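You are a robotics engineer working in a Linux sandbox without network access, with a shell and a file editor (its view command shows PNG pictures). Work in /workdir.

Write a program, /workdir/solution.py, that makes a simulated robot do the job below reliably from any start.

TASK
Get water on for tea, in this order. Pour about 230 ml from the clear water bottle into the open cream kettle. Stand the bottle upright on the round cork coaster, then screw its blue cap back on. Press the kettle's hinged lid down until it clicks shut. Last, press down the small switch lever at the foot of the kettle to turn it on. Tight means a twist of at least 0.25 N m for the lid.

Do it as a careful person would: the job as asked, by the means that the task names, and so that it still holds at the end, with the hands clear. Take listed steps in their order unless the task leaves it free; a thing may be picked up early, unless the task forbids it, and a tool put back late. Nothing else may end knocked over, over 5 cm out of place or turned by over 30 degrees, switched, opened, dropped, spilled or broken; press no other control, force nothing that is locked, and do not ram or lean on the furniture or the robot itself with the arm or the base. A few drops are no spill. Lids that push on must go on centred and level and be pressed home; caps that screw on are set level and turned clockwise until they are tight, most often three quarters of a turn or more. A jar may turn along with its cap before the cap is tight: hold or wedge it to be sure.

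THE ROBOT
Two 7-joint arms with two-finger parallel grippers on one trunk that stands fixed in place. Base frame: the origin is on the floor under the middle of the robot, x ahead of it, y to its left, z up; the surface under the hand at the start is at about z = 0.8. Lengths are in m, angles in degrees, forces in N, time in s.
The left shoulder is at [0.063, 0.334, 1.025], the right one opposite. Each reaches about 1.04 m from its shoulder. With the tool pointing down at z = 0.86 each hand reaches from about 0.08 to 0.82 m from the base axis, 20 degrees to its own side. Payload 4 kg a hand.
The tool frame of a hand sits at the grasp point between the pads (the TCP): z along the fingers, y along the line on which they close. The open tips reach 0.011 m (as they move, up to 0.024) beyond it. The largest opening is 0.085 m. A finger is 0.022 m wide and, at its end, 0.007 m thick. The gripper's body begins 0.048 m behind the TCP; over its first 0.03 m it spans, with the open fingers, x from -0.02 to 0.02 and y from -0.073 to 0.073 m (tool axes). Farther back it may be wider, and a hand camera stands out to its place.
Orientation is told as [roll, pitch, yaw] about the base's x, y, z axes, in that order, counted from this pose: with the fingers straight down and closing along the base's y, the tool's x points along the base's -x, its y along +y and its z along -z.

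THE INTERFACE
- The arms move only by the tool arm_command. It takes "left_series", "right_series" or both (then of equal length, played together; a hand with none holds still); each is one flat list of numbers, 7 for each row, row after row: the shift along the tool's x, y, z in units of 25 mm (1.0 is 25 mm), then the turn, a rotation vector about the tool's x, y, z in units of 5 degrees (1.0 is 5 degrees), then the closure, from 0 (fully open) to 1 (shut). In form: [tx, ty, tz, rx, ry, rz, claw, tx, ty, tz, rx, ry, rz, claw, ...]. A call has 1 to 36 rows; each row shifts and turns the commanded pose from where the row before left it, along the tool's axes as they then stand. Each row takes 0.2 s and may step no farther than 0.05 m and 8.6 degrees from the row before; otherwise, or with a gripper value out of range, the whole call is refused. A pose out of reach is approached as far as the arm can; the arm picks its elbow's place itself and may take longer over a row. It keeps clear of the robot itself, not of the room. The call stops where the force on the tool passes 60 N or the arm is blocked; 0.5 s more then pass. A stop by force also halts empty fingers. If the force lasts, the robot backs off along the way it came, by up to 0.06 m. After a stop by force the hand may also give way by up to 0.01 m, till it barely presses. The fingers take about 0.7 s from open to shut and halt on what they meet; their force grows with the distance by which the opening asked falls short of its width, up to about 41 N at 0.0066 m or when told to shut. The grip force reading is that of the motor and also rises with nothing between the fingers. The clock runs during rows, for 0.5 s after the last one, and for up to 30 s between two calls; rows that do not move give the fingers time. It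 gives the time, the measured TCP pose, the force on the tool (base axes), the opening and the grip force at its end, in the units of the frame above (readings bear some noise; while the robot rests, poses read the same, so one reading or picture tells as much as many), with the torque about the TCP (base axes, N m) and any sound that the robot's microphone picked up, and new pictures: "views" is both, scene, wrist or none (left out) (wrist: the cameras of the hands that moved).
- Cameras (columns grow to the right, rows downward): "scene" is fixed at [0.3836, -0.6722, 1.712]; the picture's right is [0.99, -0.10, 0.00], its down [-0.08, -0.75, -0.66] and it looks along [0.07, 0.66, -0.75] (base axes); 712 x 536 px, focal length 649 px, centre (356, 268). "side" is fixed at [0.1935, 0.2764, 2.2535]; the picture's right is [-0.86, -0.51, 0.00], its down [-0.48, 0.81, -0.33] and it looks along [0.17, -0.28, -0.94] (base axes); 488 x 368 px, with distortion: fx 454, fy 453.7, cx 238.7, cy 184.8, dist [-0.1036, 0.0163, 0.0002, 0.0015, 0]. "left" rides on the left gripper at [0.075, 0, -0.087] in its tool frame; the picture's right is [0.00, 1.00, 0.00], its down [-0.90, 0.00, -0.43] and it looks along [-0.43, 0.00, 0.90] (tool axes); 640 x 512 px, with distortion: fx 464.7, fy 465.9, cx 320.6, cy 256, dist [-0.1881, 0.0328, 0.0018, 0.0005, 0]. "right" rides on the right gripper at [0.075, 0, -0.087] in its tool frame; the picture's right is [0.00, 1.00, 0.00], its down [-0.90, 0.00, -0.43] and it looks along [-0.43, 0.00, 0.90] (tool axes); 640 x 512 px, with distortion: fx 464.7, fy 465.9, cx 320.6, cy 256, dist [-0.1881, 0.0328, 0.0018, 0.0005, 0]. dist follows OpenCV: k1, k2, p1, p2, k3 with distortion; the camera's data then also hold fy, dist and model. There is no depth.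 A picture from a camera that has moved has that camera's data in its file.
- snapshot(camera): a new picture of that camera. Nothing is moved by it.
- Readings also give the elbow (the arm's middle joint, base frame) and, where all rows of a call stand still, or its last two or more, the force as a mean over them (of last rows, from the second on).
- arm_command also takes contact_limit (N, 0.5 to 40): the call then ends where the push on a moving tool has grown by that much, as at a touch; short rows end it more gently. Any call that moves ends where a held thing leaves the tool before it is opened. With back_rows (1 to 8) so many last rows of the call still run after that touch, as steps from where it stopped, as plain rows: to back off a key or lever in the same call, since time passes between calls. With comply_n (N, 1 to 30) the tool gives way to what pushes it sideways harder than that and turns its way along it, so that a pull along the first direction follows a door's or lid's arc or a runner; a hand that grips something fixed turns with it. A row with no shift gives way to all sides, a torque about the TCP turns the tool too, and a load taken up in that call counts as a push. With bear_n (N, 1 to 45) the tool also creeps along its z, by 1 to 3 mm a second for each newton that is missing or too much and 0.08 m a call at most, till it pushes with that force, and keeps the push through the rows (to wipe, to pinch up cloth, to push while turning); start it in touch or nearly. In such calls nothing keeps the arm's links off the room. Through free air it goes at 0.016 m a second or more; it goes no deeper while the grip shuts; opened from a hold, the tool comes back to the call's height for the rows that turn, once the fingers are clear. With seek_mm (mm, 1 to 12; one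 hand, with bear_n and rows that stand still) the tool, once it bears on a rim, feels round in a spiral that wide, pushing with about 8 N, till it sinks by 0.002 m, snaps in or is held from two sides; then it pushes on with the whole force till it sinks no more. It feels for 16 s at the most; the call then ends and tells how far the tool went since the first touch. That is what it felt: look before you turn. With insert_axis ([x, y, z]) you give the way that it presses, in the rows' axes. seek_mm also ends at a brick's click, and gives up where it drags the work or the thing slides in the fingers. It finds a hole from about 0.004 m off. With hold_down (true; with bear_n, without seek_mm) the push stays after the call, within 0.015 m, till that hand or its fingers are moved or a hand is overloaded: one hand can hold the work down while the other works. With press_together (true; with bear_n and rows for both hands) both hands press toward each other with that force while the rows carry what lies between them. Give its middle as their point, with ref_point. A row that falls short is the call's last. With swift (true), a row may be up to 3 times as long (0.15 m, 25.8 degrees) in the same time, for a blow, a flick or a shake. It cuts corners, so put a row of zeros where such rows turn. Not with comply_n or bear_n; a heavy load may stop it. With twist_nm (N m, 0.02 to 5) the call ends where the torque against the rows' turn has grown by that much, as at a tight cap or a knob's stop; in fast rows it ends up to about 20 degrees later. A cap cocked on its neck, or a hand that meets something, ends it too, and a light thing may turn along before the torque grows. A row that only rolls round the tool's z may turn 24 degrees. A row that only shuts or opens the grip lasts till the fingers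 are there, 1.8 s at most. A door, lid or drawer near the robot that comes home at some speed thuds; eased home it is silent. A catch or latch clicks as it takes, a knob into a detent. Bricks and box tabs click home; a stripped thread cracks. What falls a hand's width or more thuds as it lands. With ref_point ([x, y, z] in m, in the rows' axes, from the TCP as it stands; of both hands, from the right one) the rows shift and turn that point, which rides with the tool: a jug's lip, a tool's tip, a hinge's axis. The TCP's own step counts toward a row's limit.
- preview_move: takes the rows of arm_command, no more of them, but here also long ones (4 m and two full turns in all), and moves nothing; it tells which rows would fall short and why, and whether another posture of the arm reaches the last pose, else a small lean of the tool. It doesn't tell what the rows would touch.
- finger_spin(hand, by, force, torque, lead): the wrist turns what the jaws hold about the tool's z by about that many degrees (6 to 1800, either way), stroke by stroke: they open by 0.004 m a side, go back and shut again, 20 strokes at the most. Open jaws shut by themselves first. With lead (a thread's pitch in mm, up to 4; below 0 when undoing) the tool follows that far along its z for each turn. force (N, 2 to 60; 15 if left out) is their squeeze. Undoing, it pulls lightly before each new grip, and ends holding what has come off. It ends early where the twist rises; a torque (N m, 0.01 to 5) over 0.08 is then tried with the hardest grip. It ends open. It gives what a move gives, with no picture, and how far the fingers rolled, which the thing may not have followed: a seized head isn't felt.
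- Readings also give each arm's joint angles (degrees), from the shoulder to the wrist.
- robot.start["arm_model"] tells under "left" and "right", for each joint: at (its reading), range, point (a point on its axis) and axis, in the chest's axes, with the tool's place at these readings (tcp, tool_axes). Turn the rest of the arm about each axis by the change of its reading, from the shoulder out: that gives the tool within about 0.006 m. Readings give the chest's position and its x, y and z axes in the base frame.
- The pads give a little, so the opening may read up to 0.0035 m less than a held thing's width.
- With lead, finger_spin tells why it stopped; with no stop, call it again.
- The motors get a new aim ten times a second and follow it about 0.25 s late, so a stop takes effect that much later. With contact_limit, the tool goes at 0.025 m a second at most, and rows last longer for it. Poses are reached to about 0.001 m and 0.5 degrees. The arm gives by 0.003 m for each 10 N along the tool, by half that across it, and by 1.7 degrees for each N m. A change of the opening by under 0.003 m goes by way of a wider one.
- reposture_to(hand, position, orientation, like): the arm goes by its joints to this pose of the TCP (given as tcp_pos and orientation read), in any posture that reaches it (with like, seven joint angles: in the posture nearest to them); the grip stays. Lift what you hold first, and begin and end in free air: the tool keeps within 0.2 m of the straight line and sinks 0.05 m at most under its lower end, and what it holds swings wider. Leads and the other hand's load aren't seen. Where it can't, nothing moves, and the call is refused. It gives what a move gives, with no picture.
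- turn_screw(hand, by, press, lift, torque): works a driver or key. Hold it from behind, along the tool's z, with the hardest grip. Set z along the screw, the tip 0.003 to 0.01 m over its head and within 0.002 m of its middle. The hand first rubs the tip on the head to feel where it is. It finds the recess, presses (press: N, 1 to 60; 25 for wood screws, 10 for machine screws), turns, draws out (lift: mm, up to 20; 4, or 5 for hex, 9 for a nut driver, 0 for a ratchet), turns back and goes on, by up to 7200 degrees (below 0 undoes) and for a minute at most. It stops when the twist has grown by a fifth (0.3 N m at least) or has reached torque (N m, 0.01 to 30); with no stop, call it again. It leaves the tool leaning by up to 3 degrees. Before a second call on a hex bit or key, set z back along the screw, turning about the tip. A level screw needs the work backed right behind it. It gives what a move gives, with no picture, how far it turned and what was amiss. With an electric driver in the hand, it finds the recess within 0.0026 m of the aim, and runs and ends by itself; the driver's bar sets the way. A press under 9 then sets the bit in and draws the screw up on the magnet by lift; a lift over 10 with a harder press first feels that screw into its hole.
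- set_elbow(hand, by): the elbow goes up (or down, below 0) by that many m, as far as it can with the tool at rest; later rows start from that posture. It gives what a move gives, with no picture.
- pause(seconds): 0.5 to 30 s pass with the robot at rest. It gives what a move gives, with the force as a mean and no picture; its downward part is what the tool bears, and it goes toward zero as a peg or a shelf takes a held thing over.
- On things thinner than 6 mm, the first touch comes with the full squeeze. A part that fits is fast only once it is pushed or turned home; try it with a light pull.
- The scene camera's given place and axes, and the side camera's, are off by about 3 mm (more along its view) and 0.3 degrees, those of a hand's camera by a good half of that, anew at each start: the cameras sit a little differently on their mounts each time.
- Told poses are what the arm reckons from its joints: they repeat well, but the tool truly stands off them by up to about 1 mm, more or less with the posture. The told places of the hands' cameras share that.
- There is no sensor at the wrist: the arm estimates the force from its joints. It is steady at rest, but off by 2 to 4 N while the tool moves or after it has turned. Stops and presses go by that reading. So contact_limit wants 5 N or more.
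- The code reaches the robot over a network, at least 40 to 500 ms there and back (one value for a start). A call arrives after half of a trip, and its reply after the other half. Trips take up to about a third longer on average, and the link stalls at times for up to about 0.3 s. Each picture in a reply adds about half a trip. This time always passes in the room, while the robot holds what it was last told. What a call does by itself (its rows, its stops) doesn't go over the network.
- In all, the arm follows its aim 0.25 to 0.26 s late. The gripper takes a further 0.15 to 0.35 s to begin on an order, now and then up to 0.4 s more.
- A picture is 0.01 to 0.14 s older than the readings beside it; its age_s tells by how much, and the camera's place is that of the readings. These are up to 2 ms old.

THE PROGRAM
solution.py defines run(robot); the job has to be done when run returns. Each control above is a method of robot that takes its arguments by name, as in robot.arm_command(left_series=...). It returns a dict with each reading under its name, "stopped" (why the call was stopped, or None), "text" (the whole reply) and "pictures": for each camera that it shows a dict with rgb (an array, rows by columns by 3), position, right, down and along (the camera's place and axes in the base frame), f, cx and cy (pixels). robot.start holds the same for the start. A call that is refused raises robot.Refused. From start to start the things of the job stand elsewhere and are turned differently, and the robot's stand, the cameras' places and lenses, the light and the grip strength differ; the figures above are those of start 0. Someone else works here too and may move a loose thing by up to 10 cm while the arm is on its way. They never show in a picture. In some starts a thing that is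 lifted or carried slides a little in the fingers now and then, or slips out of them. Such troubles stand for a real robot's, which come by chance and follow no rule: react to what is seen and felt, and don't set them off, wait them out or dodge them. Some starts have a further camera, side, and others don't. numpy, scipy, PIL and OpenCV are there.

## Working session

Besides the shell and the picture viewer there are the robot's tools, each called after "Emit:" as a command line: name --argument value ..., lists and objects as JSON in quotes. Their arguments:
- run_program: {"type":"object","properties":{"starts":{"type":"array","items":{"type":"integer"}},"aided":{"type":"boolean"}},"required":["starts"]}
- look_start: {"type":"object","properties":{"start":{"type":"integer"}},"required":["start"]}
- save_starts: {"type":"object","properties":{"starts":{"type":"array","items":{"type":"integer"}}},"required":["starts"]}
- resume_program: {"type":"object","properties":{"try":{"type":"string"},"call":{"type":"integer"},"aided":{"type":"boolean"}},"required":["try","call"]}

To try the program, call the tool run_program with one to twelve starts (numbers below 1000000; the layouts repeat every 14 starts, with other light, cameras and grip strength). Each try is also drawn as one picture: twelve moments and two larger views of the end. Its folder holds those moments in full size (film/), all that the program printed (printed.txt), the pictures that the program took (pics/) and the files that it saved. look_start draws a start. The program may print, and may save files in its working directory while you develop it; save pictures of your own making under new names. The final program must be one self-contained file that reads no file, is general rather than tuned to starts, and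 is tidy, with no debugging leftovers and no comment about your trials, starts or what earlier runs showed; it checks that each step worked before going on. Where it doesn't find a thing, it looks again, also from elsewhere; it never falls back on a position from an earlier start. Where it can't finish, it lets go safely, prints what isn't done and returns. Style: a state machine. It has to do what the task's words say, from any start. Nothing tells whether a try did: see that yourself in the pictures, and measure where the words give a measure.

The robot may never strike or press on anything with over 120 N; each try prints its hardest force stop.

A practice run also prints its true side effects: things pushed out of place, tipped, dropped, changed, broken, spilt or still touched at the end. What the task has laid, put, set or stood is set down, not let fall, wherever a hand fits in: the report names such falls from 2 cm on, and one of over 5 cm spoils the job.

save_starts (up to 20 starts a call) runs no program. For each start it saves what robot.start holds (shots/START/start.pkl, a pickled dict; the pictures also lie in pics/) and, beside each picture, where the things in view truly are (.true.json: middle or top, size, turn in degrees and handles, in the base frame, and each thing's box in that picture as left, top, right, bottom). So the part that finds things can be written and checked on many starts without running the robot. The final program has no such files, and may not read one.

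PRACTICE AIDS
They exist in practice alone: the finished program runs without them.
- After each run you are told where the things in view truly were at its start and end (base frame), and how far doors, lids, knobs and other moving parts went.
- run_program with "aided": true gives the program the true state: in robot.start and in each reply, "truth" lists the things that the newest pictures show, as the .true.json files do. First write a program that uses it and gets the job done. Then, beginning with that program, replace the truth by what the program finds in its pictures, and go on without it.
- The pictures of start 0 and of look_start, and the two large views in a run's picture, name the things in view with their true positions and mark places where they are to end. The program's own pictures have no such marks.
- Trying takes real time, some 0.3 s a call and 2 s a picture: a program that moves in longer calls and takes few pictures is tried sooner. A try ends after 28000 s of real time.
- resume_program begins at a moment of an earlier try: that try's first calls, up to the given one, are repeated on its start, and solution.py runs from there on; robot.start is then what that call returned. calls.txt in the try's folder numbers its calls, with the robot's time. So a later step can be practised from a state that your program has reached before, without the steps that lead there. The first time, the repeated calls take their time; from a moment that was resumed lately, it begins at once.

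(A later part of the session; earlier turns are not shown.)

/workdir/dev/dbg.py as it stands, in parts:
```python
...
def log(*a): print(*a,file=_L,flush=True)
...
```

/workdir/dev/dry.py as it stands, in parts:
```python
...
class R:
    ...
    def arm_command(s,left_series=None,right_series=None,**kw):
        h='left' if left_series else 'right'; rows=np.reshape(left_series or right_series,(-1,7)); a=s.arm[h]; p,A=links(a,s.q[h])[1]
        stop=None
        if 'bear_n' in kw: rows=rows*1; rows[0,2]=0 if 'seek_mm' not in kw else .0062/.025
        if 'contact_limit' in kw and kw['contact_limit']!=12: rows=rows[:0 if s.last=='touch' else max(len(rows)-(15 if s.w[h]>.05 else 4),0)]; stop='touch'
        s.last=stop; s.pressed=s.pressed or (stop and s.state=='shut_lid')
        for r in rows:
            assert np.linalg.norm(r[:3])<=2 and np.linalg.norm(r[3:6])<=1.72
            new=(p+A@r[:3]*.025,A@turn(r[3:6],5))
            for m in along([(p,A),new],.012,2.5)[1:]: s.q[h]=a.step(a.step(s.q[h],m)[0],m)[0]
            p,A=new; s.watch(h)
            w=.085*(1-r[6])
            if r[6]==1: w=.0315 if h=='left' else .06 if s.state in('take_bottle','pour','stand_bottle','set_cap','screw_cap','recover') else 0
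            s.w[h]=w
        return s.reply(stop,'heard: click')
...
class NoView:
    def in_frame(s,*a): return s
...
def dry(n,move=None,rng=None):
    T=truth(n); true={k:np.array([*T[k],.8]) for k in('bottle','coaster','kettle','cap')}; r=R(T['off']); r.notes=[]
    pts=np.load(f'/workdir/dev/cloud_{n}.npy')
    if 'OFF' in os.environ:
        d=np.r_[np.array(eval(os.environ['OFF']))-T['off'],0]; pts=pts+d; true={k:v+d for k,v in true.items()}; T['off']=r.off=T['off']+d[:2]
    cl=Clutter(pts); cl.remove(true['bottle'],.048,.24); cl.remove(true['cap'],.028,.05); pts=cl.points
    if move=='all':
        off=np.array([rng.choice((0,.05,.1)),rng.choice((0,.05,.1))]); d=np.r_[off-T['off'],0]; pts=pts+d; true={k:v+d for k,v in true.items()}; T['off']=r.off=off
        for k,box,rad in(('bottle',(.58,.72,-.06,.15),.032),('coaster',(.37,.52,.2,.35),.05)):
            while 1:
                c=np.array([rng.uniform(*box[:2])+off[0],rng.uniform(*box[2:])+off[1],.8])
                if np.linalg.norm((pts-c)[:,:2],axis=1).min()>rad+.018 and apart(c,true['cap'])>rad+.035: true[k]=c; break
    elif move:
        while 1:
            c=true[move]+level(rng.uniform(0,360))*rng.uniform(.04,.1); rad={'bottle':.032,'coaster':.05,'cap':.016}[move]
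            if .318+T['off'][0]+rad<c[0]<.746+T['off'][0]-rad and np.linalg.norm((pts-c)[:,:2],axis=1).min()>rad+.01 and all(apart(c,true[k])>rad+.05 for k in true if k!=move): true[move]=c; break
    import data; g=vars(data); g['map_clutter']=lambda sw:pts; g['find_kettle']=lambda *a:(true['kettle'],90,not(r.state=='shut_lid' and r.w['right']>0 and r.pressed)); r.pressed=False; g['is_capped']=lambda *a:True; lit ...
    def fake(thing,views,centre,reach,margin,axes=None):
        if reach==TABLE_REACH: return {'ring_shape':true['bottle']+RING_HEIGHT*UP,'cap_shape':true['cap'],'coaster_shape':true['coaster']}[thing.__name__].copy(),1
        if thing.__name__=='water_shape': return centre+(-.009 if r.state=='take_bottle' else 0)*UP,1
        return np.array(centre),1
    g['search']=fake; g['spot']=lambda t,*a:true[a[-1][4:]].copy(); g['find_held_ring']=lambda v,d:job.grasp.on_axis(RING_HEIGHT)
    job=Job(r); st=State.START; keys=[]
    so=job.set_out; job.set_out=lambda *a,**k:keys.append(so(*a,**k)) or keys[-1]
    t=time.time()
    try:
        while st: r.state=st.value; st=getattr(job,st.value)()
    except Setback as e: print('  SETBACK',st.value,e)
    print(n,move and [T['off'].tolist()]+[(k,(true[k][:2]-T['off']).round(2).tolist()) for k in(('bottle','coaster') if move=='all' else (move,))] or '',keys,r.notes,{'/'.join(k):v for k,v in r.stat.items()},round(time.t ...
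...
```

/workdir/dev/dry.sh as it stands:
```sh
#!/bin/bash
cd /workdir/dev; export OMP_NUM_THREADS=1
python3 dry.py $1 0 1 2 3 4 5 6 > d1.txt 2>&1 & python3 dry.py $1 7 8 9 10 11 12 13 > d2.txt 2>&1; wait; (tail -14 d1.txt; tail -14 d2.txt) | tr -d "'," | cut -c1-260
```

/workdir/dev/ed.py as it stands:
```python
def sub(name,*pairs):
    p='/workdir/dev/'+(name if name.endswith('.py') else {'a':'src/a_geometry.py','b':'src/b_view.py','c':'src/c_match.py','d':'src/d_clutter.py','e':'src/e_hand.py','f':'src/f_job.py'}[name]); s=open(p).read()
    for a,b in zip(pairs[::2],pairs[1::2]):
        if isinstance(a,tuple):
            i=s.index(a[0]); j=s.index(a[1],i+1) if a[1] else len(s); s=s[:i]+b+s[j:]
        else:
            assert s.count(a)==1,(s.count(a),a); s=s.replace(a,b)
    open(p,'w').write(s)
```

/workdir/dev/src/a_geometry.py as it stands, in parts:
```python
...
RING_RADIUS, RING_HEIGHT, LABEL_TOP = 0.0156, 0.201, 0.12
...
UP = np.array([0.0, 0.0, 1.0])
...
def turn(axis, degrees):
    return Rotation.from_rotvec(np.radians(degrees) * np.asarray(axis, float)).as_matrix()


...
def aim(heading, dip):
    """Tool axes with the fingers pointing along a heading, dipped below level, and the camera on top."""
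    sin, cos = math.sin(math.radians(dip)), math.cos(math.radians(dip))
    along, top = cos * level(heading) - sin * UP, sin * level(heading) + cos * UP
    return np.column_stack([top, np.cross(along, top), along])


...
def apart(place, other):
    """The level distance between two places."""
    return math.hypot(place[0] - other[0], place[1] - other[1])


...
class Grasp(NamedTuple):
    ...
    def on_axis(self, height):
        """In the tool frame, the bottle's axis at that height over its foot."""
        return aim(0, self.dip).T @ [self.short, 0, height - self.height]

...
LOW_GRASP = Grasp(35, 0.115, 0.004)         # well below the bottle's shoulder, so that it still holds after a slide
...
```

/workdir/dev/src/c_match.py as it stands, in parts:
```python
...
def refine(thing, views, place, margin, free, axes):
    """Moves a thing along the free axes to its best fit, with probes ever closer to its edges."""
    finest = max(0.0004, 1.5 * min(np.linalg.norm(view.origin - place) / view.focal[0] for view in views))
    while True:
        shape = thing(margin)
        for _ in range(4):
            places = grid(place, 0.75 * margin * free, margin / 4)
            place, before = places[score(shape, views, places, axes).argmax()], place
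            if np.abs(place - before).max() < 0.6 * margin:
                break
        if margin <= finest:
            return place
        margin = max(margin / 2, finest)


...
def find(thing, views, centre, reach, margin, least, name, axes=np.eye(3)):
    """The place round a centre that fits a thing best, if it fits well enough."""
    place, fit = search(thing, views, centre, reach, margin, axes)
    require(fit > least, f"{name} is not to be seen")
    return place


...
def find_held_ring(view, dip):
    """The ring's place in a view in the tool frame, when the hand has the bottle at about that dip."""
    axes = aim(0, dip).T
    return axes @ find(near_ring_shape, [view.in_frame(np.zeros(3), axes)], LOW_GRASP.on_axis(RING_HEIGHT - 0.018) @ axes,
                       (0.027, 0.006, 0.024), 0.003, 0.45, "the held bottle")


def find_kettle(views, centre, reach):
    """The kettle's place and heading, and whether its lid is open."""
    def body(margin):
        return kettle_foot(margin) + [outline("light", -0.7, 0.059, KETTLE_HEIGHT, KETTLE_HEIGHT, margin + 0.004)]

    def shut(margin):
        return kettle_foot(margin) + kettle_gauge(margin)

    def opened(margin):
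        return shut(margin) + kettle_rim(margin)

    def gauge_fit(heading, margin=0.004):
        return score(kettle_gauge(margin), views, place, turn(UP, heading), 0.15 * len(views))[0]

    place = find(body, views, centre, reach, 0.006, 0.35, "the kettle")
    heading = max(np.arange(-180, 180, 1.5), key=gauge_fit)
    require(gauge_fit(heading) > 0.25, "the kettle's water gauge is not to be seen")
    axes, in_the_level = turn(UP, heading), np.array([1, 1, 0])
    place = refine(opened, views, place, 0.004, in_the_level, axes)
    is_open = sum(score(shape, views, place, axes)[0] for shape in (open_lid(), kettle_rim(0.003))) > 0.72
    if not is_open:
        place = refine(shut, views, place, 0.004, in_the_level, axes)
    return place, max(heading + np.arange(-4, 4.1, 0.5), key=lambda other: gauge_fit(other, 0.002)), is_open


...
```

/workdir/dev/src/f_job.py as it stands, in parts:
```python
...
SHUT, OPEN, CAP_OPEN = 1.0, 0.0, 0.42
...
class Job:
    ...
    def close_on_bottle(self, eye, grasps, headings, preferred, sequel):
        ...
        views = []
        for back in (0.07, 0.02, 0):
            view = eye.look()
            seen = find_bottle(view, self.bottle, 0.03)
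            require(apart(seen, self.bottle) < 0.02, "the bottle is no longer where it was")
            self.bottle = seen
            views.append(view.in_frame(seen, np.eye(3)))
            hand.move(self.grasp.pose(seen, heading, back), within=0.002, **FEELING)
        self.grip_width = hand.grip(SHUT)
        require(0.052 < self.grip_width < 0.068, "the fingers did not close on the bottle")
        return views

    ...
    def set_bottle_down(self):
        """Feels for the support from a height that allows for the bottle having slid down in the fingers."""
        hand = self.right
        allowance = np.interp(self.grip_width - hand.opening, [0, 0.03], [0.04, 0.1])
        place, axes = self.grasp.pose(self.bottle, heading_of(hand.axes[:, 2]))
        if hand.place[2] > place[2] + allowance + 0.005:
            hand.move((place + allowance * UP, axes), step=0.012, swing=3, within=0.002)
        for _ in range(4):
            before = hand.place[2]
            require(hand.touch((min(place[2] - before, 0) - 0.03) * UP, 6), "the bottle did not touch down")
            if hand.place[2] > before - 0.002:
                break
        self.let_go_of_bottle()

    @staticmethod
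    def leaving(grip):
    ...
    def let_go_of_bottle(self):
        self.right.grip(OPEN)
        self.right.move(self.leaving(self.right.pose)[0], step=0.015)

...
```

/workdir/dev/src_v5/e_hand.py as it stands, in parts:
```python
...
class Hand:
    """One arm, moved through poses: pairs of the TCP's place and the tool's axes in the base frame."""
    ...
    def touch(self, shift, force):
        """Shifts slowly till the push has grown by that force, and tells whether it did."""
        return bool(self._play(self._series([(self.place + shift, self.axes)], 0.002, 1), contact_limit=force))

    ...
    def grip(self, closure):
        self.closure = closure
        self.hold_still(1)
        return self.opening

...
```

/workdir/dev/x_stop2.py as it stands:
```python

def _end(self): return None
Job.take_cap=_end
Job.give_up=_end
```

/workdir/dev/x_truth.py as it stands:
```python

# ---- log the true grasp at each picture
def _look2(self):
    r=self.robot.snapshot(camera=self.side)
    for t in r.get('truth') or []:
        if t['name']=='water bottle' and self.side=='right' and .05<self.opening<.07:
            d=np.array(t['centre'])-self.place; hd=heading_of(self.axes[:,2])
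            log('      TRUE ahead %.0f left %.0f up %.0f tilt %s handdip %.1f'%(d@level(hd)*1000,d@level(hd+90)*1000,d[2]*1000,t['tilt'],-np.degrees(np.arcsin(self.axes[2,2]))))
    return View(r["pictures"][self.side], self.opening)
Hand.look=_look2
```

```bash
cd /workdir/dev; cat > /tmp/e.py <<'EOF'
import sys; sys.path.insert(0,'/workdir/dev')
from ed import sub
sub('c',('    axes = aim(0, dip).T\n','def find_kettle('),'''    axes, middle = aim(0, dip).T, LOW_GRASP.on_axis(RING_HEIGHT - 0.018)
    upright = view.in_frame(middle, axes)
    return middle + axes @ find(near_ring_shape, [upright], 0 * UP, (0.027, 0.006, 0.024), 0.003, 0.45, "the held bottle")


''')
sub('c',"[upright], 0 * UP, (0.027, 0.006, 0.024), 0.003, 0.45, \"the held bottle\")","[upright], 0 * UP, (0.027, 0.006, 0.024), 0.003, 0.45, \"the neck\")")
sub('f',
"        self.grip_width = hand.grip(SHUT)\n","        self.grip_width, self.grip_height = hand.grip(SHUT), self.grasp.height\n",
('        for _ in range(4):\n            before = hand.place[2]','        self.let_go_of_bottle()\n\n    @static'),
'''        lowest = self.bottle[2] + self.grip_height - 0.02
        for _ in range(4):
            before = hand.place[2]
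            if not hand.touch(min(lowest - before, 0) * UP, 6) or hand.place[2] > before - 0.002:
                break
''')
sub('dry.py',"(15 if s.w[h]>.05 else 4)","(10 if s.w[h]>.05 else 4)")
EOF
python3 /tmp/e.py; awk 'length>120 {print FILENAME": "$0}' src/*.py; cp x_faults.py x_faults_cap.py; cat > x_faults.py <<'EOF'

# ---- injected faults (development only): the bottle is gripped higher and turned, as after slides
_LAY={1:(.773,.127),2:(.669,.131),5:(.802,.168),6:(.741,.116),8:(.705,.111),12:(.61,.206)}
_INJ={1:(.028,0,1),2:(.008,12,0),5:(.008,-12,0),6:(.02,8,1),8:(.02,-8,1),12:(.018,0,0)}
_F={'armed':True}
_move=Hand.move
def _m(self,*poses,**k):
    if self.side=='right' and k.get('step')==.005 and _F['armed'] and len(poses)==1:
        _F['armed']=False; key=min(_LAY,key=lambda k:apart(_LAY[k],self.place)); up,tr,lax=_INJ[key]; log('INJECT',key,up,tr,lax); print('fault',up,tr,lax)
        if lax: globals()['SAFE_SLIDE']=.05
        self.grip(.15); _move(self,(self.place+up*UP,self.axes@turn([0,1,0],tr)),step=.005,swing=3,within=.002); self.grip(SHUT)
        poses=[(poses[0][0]+up*UP,poses[0][1])]
    return _move(self,*poses,**k)
Hand.move=_m
EOF
./dry.sh - | cut -c1-100 | tr '\n' ';'; ./build.sh dbg.py x_truth.py x_faults.py x_stop2.py
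```

```text
0  [-30 -190 50 -40] [take_br take_cl set_car] {} 6;1  [15 -110 50 -40] [take_br] {} 5;2  [15 -120 50 -40] [take_br] {} 5;3  [25 -190 40 -40] [take_br take_cl] {} 8;4  [25 -120 50 -40] [take_br] {} 5;5  [15 -110 50 -40] [take_br set_car] {} 6;6  [15 -110 50 -40] [take_br] {} 4;7  [-25 -120 50 -40] [take_br] {} 5;8  [15 -120 50 -40] [take_br stand_l] {} 5;9  [-5 -190 50 -40] [take_br take_cl set_car] {} 6;10  [15 -110 50 -40] [take_br set_car] {} 6;11  [10 -110 50 -40] [take_br] {} 5;12  [15 -120 50 -40] [take_br set_car] {} 5;13  [-5 -110 50 -40] [take_br set_car] {} 6;
```

Emit:
run_program --starts '[57,58,61,62,64,54]' --aided true

```text
start 57: the program ran to its end; ended at 196 s after 74 calls; force stops 0; side effects: none; picture: runs/032_start57/film.png
truly, at the start (base frame, m): water bottle middle [0.773, 0.127, 0.906], turned -108.0 degrees; kettle middle [0.65, -0.234, 0.914], turned -90.0 degrees; coaster top [0.476, 0.31, 0.806], turned -93.0 degrees; kettle lid middle [0.65, -0.255, 1.072], turned to 82.0 degrees (shut 0.0, open 82.0); kettle switch middle [0.553, -0.258, 0.838], turned to 0.0 degrees (shut 0.0, open 14.0); teaspoon middle [0.485, -0.1, 0.807], turned -85.0 degrees
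truly, at the end (base frame, m): water bottle middle [0.478, 0.315, 0.912], turned -84.0 degrees; kettle middle [0.65, -0.234, 0.914], turned -90.0 degrees; coaster top [0.476, 0.31, 0.806], turned -93.0 degrees; kettle lid middle [0.65, -0.255, 1.072], turned to 81.8 degrees (shut 0.0, open 82.0); kettle switch middle [0.553, -0.258, 0.838], turned to 0.0 degrees (shut 0.0, open 14.0); spray bottle trigger middle [0.72, 0.317, 1.025], turned to -0.0 degrees (shut 0.0, open 20.0)
truly, parts that move: kettle lid turns from 0 (shut) to 82 (open) degrees: 82 at the start, 81.8 to 82 on the way, 81.8 at the end; kettle switch turns from 0 (shut) to 14 (open) degrees: 0 at the start, 0 to 0 on the way, 0 at the end; spray bottle trigger turns from 0 (shut) to 20 (open) degrees: -0 at the start, -0 to -0 on the way, -0 at the end; top sideboard drawer slides from 0 (shut) to 308 (open) mm: 0 at the start, 0 to 0 on the way, 0 at the end
fault 0.028 0 1

start 58: the program ran to its end; ended at 385 s after 136 calls; force stops 0; side effects: none; picture: runs/032_start58/film.png
truly, at the start (base frame, m): water bottle middle [0.669, 0.131, 0.906], turned 5.0 degrees; kettle middle [0.55, -0.234, 0.914], turned -90.0 degrees; coaster top [0.408, 0.293, 0.806], turned -109.0 degrees; kettle lid middle [0.55, -0.255, 1.072], turned to 82.0 degrees (shut 0.0, open 82.0); kettle switch middle [0.453, -0.258, 0.838], turned to 0.0 degrees (shut 0.0, open 14.0); tumbler middle [0.43, 0.15, 0.846], turned -90.0 degrees; lid middle [0.58, 0.01, 0.907], turned -90.0 degrees; mug middle [0.44, 0.01, 0.847], turned -120.0 degrees; teaspoon middle [0.385, -0.1, 0.807], turned -85.0 degrees; spray bottle middle [0.62, 0.28, 0.935], turned -90.0 degrees
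truly, at the end (base frame, m): water bottle middle [0.406, 0.293, 0.912], turned 30.0 degrees; kettle middle [0.55, -0.234, 0.914], turned -90.0 degrees; coaster top [0.408, 0.293, 0.806], turned -109.0 degrees; kettle lid middle [0.55, -0.255, 1.072], turned to 81.8 degrees (shut 0.0, open 82.0); kettle switch middle [0.453, -0.258, 0.838], turned to 0.0 degrees (shut 0.0, open 14.0); spray bottle trigger middle [0.62, 0.317, 1.025], turned to -0.0 degrees (shut 0.0, open 20.0); hymnal middle [0.613, 0.388, 1.57], turned -90.0 degrees; dish cloth middle [0.521, 0.589, 0.801], its own corners [[0.36, 0.742, 0.801], [0.368, 0.439, 0.802], [0.672, 0.442, 0.801], [0.664, 0.744, 0.803]], 100% lying open; bookend middle [0.62, 0.328, 1.56], turned -90.0 degrees
truly, parts that move: kettle lid turns from 0 (shut) to 82 (open) degrees: 82 at the start, 81.8 to 82 on the way, 81.8 at the end; kettle switch turns from 0 (shut) to 14 (open) degrees: 0 at the start, 0 to 0 on the way, 0 at the end; spray bottle trigger turns from 0 (shut) to 20 (open) degrees: -0 at the start, -0 to -0 on the way, -0 at the end; top sideboard drawer slides from 0 (shut) to 308 (open) mm: 0 at the start, 0 to 0 on the way, 0 at the end
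fault 0.008 12 0
pour: too little has been poured

start 61: the program ran to its end; ended at 290 s after 117 calls; force stops 0; side effects: none; picture: runs/032_start61/film.png
truly, at the start (base frame, m): water bottle middle [0.802, 0.168, 0.906], turned -47.0 degrees; kettle middle [0.65, -0.184, 0.914], turned -90.0 degrees; coaster top [0.583, 0.396, 0.806], turned 22.0 degrees; kettle lid middle [0.651, -0.205, 1.072], turned to 82.0 degrees (shut 0.0, open 82.0); kettle switch middle [0.553, -0.208, 0.838], turned to 0.0 degrees (shut 0.0, open 14.0); tumbler middle [0.53, 0.2, 0.846], turned -90.0 degrees; teaspoon middle [0.485, -0.05, 0.807], turned -85.0 degrees; mug middle [0.54, 0.06, 0.847], turned -120.0 degrees
truly, at the end (base frame, m): water bottle middle [0.581, 0.393, 0.912], turned -1.0 degrees; kettle middle [0.65, -0.184, 0.914], turned -90.0 degrees; coaster top [0.583, 0.396, 0.806], turned 22.0 degrees; kettle lid middle [0.651, -0.205, 1.072], turned to 81.8 degrees (shut 0.0, open 82.0); kettle switch middle [0.553, -0.208, 0.838], turned to 0.0 degrees (shut 0.0, open 14.0); spray bottle trigger middle [0.72, 0.367, 1.025], turned to -0.0 degrees (shut 0.0, open 20.0)
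truly, parts that move: kettle lid turns from 0 (shut) to 82 (open) degrees: 82 at the start, 81.8 to 82 on the way, 81.8 at the end; kettle switch turns from 0 (shut) to 14 (open) degrees: 0 at the start, 0 to 0 on the way, 0 at the end; spray bottle trigger turns from 0 (shut) to 20 (open) degrees: -0 at the start, -0 to -0 on the way, -0 at the end; top sideboard drawer slides from 0 (shut) to 308 (open) mm: 0 at the start, 0 to 0 on the way, 0 at the end
fault 0.008 -12 0
take_bottle: the bottle has slid down in the fingers

start 62: the program ran to its end; ended at 285 s after 115 calls; force stops 0; side effects: none; picture: runs/032_start62/film.png
truly, at the start (base frame, m): water bottle middle [0.741, 0.116, 0.906], turned -107.0 degrees; kettle middle [0.6, -0.234, 0.914], turned -90.0 degrees; coaster top [0.443, 0.304, 0.806], turned -103.0 degrees; kettle lid middle [0.6, -0.255, 1.072], turned to 82.0 degrees (shut 0.0, open 82.0); kettle switch middle [0.503, -0.258, 0.838], turned to 0.0 degrees (shut 0.0, open 14.0); tumbler middle [0.48, 0.15, 0.846], turned -90.0 degrees; spray bottle trigger middle [0.67, 0.317, 1.025], turned to -0.0 degrees (shut 0.0, open 20.0); teaspoon middle [0.435, -0.1, 0.807], turned -85.0 degrees; mug middle [0.49, 0.01, 0.847], turned -120.0 degrees; lid middle [0.63, 0.01, 0.907], turned -90.0 degrees
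truly, at the end (base frame, m): water bottle middle [0.448, 0.302, 0.912], turned -85.0 degrees; kettle middle [0.6, -0.234, 0.914], turned -90.0 degrees; coaster top [0.443, 0.304, 0.806], turned -103.0 degrees; kettle lid middle [0.6, -0.255, 1.072], turned to 81.8 degrees (shut 0.0, open 82.0); kettle switch middle [0.503, -0.258, 0.838], turned to 0.0 degrees (shut 0.0, open 14.0); spray bottle trigger middle [0.67, 0.317, 1.025], turned to -0.0 degrees (shut 0.0, open 20.0); dish cloth middle [0.571, 0.589, 0.801], its own corners [[0.41, 0.742, 0.801], [0.418, 0.439, 0.802], [0.722, 0.442, 0.801], [0.714, 0.744, 0.803]], 100% lying open
truly, parts that move: kettle lid turns from 0 (shut) to 82 (open) degrees: 82 at the start, 81.8 to 82 on the way, 81.8 at the end; kettle switch turns from 0 (shut) to 14 (open) degrees: 0 at the start, 0 to 0 on the way, 0 at the end; spray bottle trigger turns from 0 (shut) to 20 (open) degrees: -0 at the start, -0 to -0 on the way, -0 at the end; top sideboard drawer slides from 0 (shut) to 308 (open) mm: 0 at the start, 0 to 0 on the way, 0 at the end
fault 0.02 8 1
take_bottle: the bottle has slipped

start 64: the program ran to its end; ended at 191 s after 73 calls; force stops 0; side effects: none; picture: runs/032_start64/film.png
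truly, at the start (base frame, m): water bottle middle [0.705, 0.111, 0.906], turned 23.0 degrees; kettle middle [0.6, -0.234, 0.914], turned -90.0 degrees; coaster top [0.449, 0.269, 0.806], turned -64.0 degrees; kettle lid middle [0.6, -0.255, 1.072], turned to 82.0 degrees (shut 0.0, open 82.0); kettle switch middle [0.503, -0.258, 0.838], turned to 0.0 degrees (shut 0.0, open 14.0); teaspoon middle [0.435, -0.1, 0.807], turned -85.0 degrees; mug middle [0.49, 0.01, 0.847], turned -120.0 degrees
truly, at the end (base frame, m): water bottle middle [0.454, 0.27, 0.912], turned 47.0 degrees; kettle middle [0.6, -0.234, 0.914], turned -90.0 degrees; coaster top [0.449, 0.269, 0.806], turned -64.0 degrees; kettle lid middle [0.6, -0.255, 1.072], turned to 81.8 degrees (shut 0.0, open 82.0); kettle switch middle [0.503, -0.258, 0.838], turned to 0.0 degrees (shut 0.0, open 14.0); spray bottle trigger middle [0.67, 0.317, 1.025], turned to -0.0 degrees (shut 0.0, open 20.0); dish cloth middle [0.571, 0.589, 0.801], its own corners [[0.41, 0.742, 0.801], [0.418, 0.439, 0.802], [0.722, 0.442, 0.801], [0.714, 0.744, 0.803]], 100% lying open
truly, parts that move: kettle lid turns from 0 (shut) to 82 (open) degrees: 82 at the start, 81.8 to 82 on the way, 81.8 at the end; kettle switch turns from 0 (shut) to 14 (open) degrees: 0 at the start, 0 to 0 on the way, 0 at the end; spray bottle trigger turns from 0 (shut) to 20 (open) degrees: -0 at the start, -0 to -0 on the way, -0 at the end; top sideboard drawer slides from 0 (shut) to 308 (open) mm: 0 at the start, 0 to 0 on the way, 0 at the end
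fault 0.02 -8 1

start 54: the program ran to its end; ended at 288 s after 119 calls; force stops 0; side effects: none; picture: runs/032_start54/film.png
truly, at the start (base frame, m): water bottle middle [0.61, 0.206, 0.906], turned 136.0 degrees; kettle middle [0.55, -0.184, 0.914], turned -90.0 degrees; coaster top [0.43, 0.398, 0.806], turned 17.0 degrees; kettle lid middle [0.551, -0.205, 1.072], turned to 82.0 degrees (shut 0.0, open 82.0); kettle switch middle [0.453, -0.208, 0.838], turned to 0.0 degrees (shut 0.0, open 14.0); teaspoon middle [0.385, -0.05, 0.807], turned -85.0 degrees; tumbler middle [0.43, 0.2, 0.846], turned -90.0 degrees; lid middle [0.58, 0.06, 0.907], turned -90.0 degrees; mug middle [0.44, 0.06, 0.847], turned -120.0 degrees
truly, at the end (base frame, m): water bottle middle [0.432, 0.4, 0.912], turned 172.0 degrees; kettle middle [0.55, -0.184, 0.914], turned -90.0 degrees; coaster top [0.43, 0.398, 0.806], turned 17.0 degrees; kettle lid middle [0.551, -0.205, 1.072], turned to 81.8 degrees (shut 0.0, open 82.0); kettle switch middle [0.453, -0.208, 0.838], turned to 0.0 degrees (shut 0.0, open 14.0); spray bottle trigger middle [0.62, 0.367, 1.025], turned to -0.0 degrees (shut 0.0, open 20.0); bookend middle [0.62, 0.378, 1.56], turned -90.0 degrees; spray bottle middle [0.62, 0.33, 0.935], turned -90.0 degrees; coaster middle [0.43, 0.398, 0.803], turned 17.0 degrees; dish cloth middle [0.521, 0.639, 0.801], its own corners [[0.36, 0.792, 0.801], [0.368, 0.489, 0.802], [0.672, 0.492, 0.801], [0.664, 0.794, 0.803]], 100% lying open
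truly, parts that move: kettle lid turns from 0 (shut) to 82 (open) degrees: 82 at the start, 81.8 to 82 on the way, 81.8 at the end; kettle switch turns from 0 (shut) to 14 (open) degrees: 0 at the start, 0 to 0 on the way, 0 at the end; spray bottle trigger turns from 0 (shut) to 20 (open) degrees: -0 at the start, -0 to -0 on the way, -0 at the end; top sideboard drawer slides from 0 (shut) to 308 (open) mm: 0 at the start, 0 to 0 on the way, 0 at the end
fault 0.018 0 0
take_bottle: the bottle has slid down in the fingers
```

```bash
cd /workdir; ls; ls runs | tail -20; wc -l dev/src/*; cat dev/build.sh
```

```text
__pycache__
dev
mont.py
pics
runs
shots
solution.py
start0
summ.py
v
026_start134
026_start135
027_start125
027_start127
027_start131
028_start125
029_start125
030_start125
031_start52
031_start53
031_start56
031_start59
031_start60
031_start63
032_start54
032_start57
032_start58
032_start61
032_start62
032_start64
  196 dev/src/a_geometry.py
   75 dev/src/b_view.py
  217 dev/src/c_match.py
   91 dev/src/d_clutter.py
  169 dev/src/e_hand.py
  551 dev/src/f_job.py
 1299 total
#!/bin/sh
cd /workdir/dev; cat src/*.py "$@" > ../solution.py; python3 -m py_compile ../solution.py
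```

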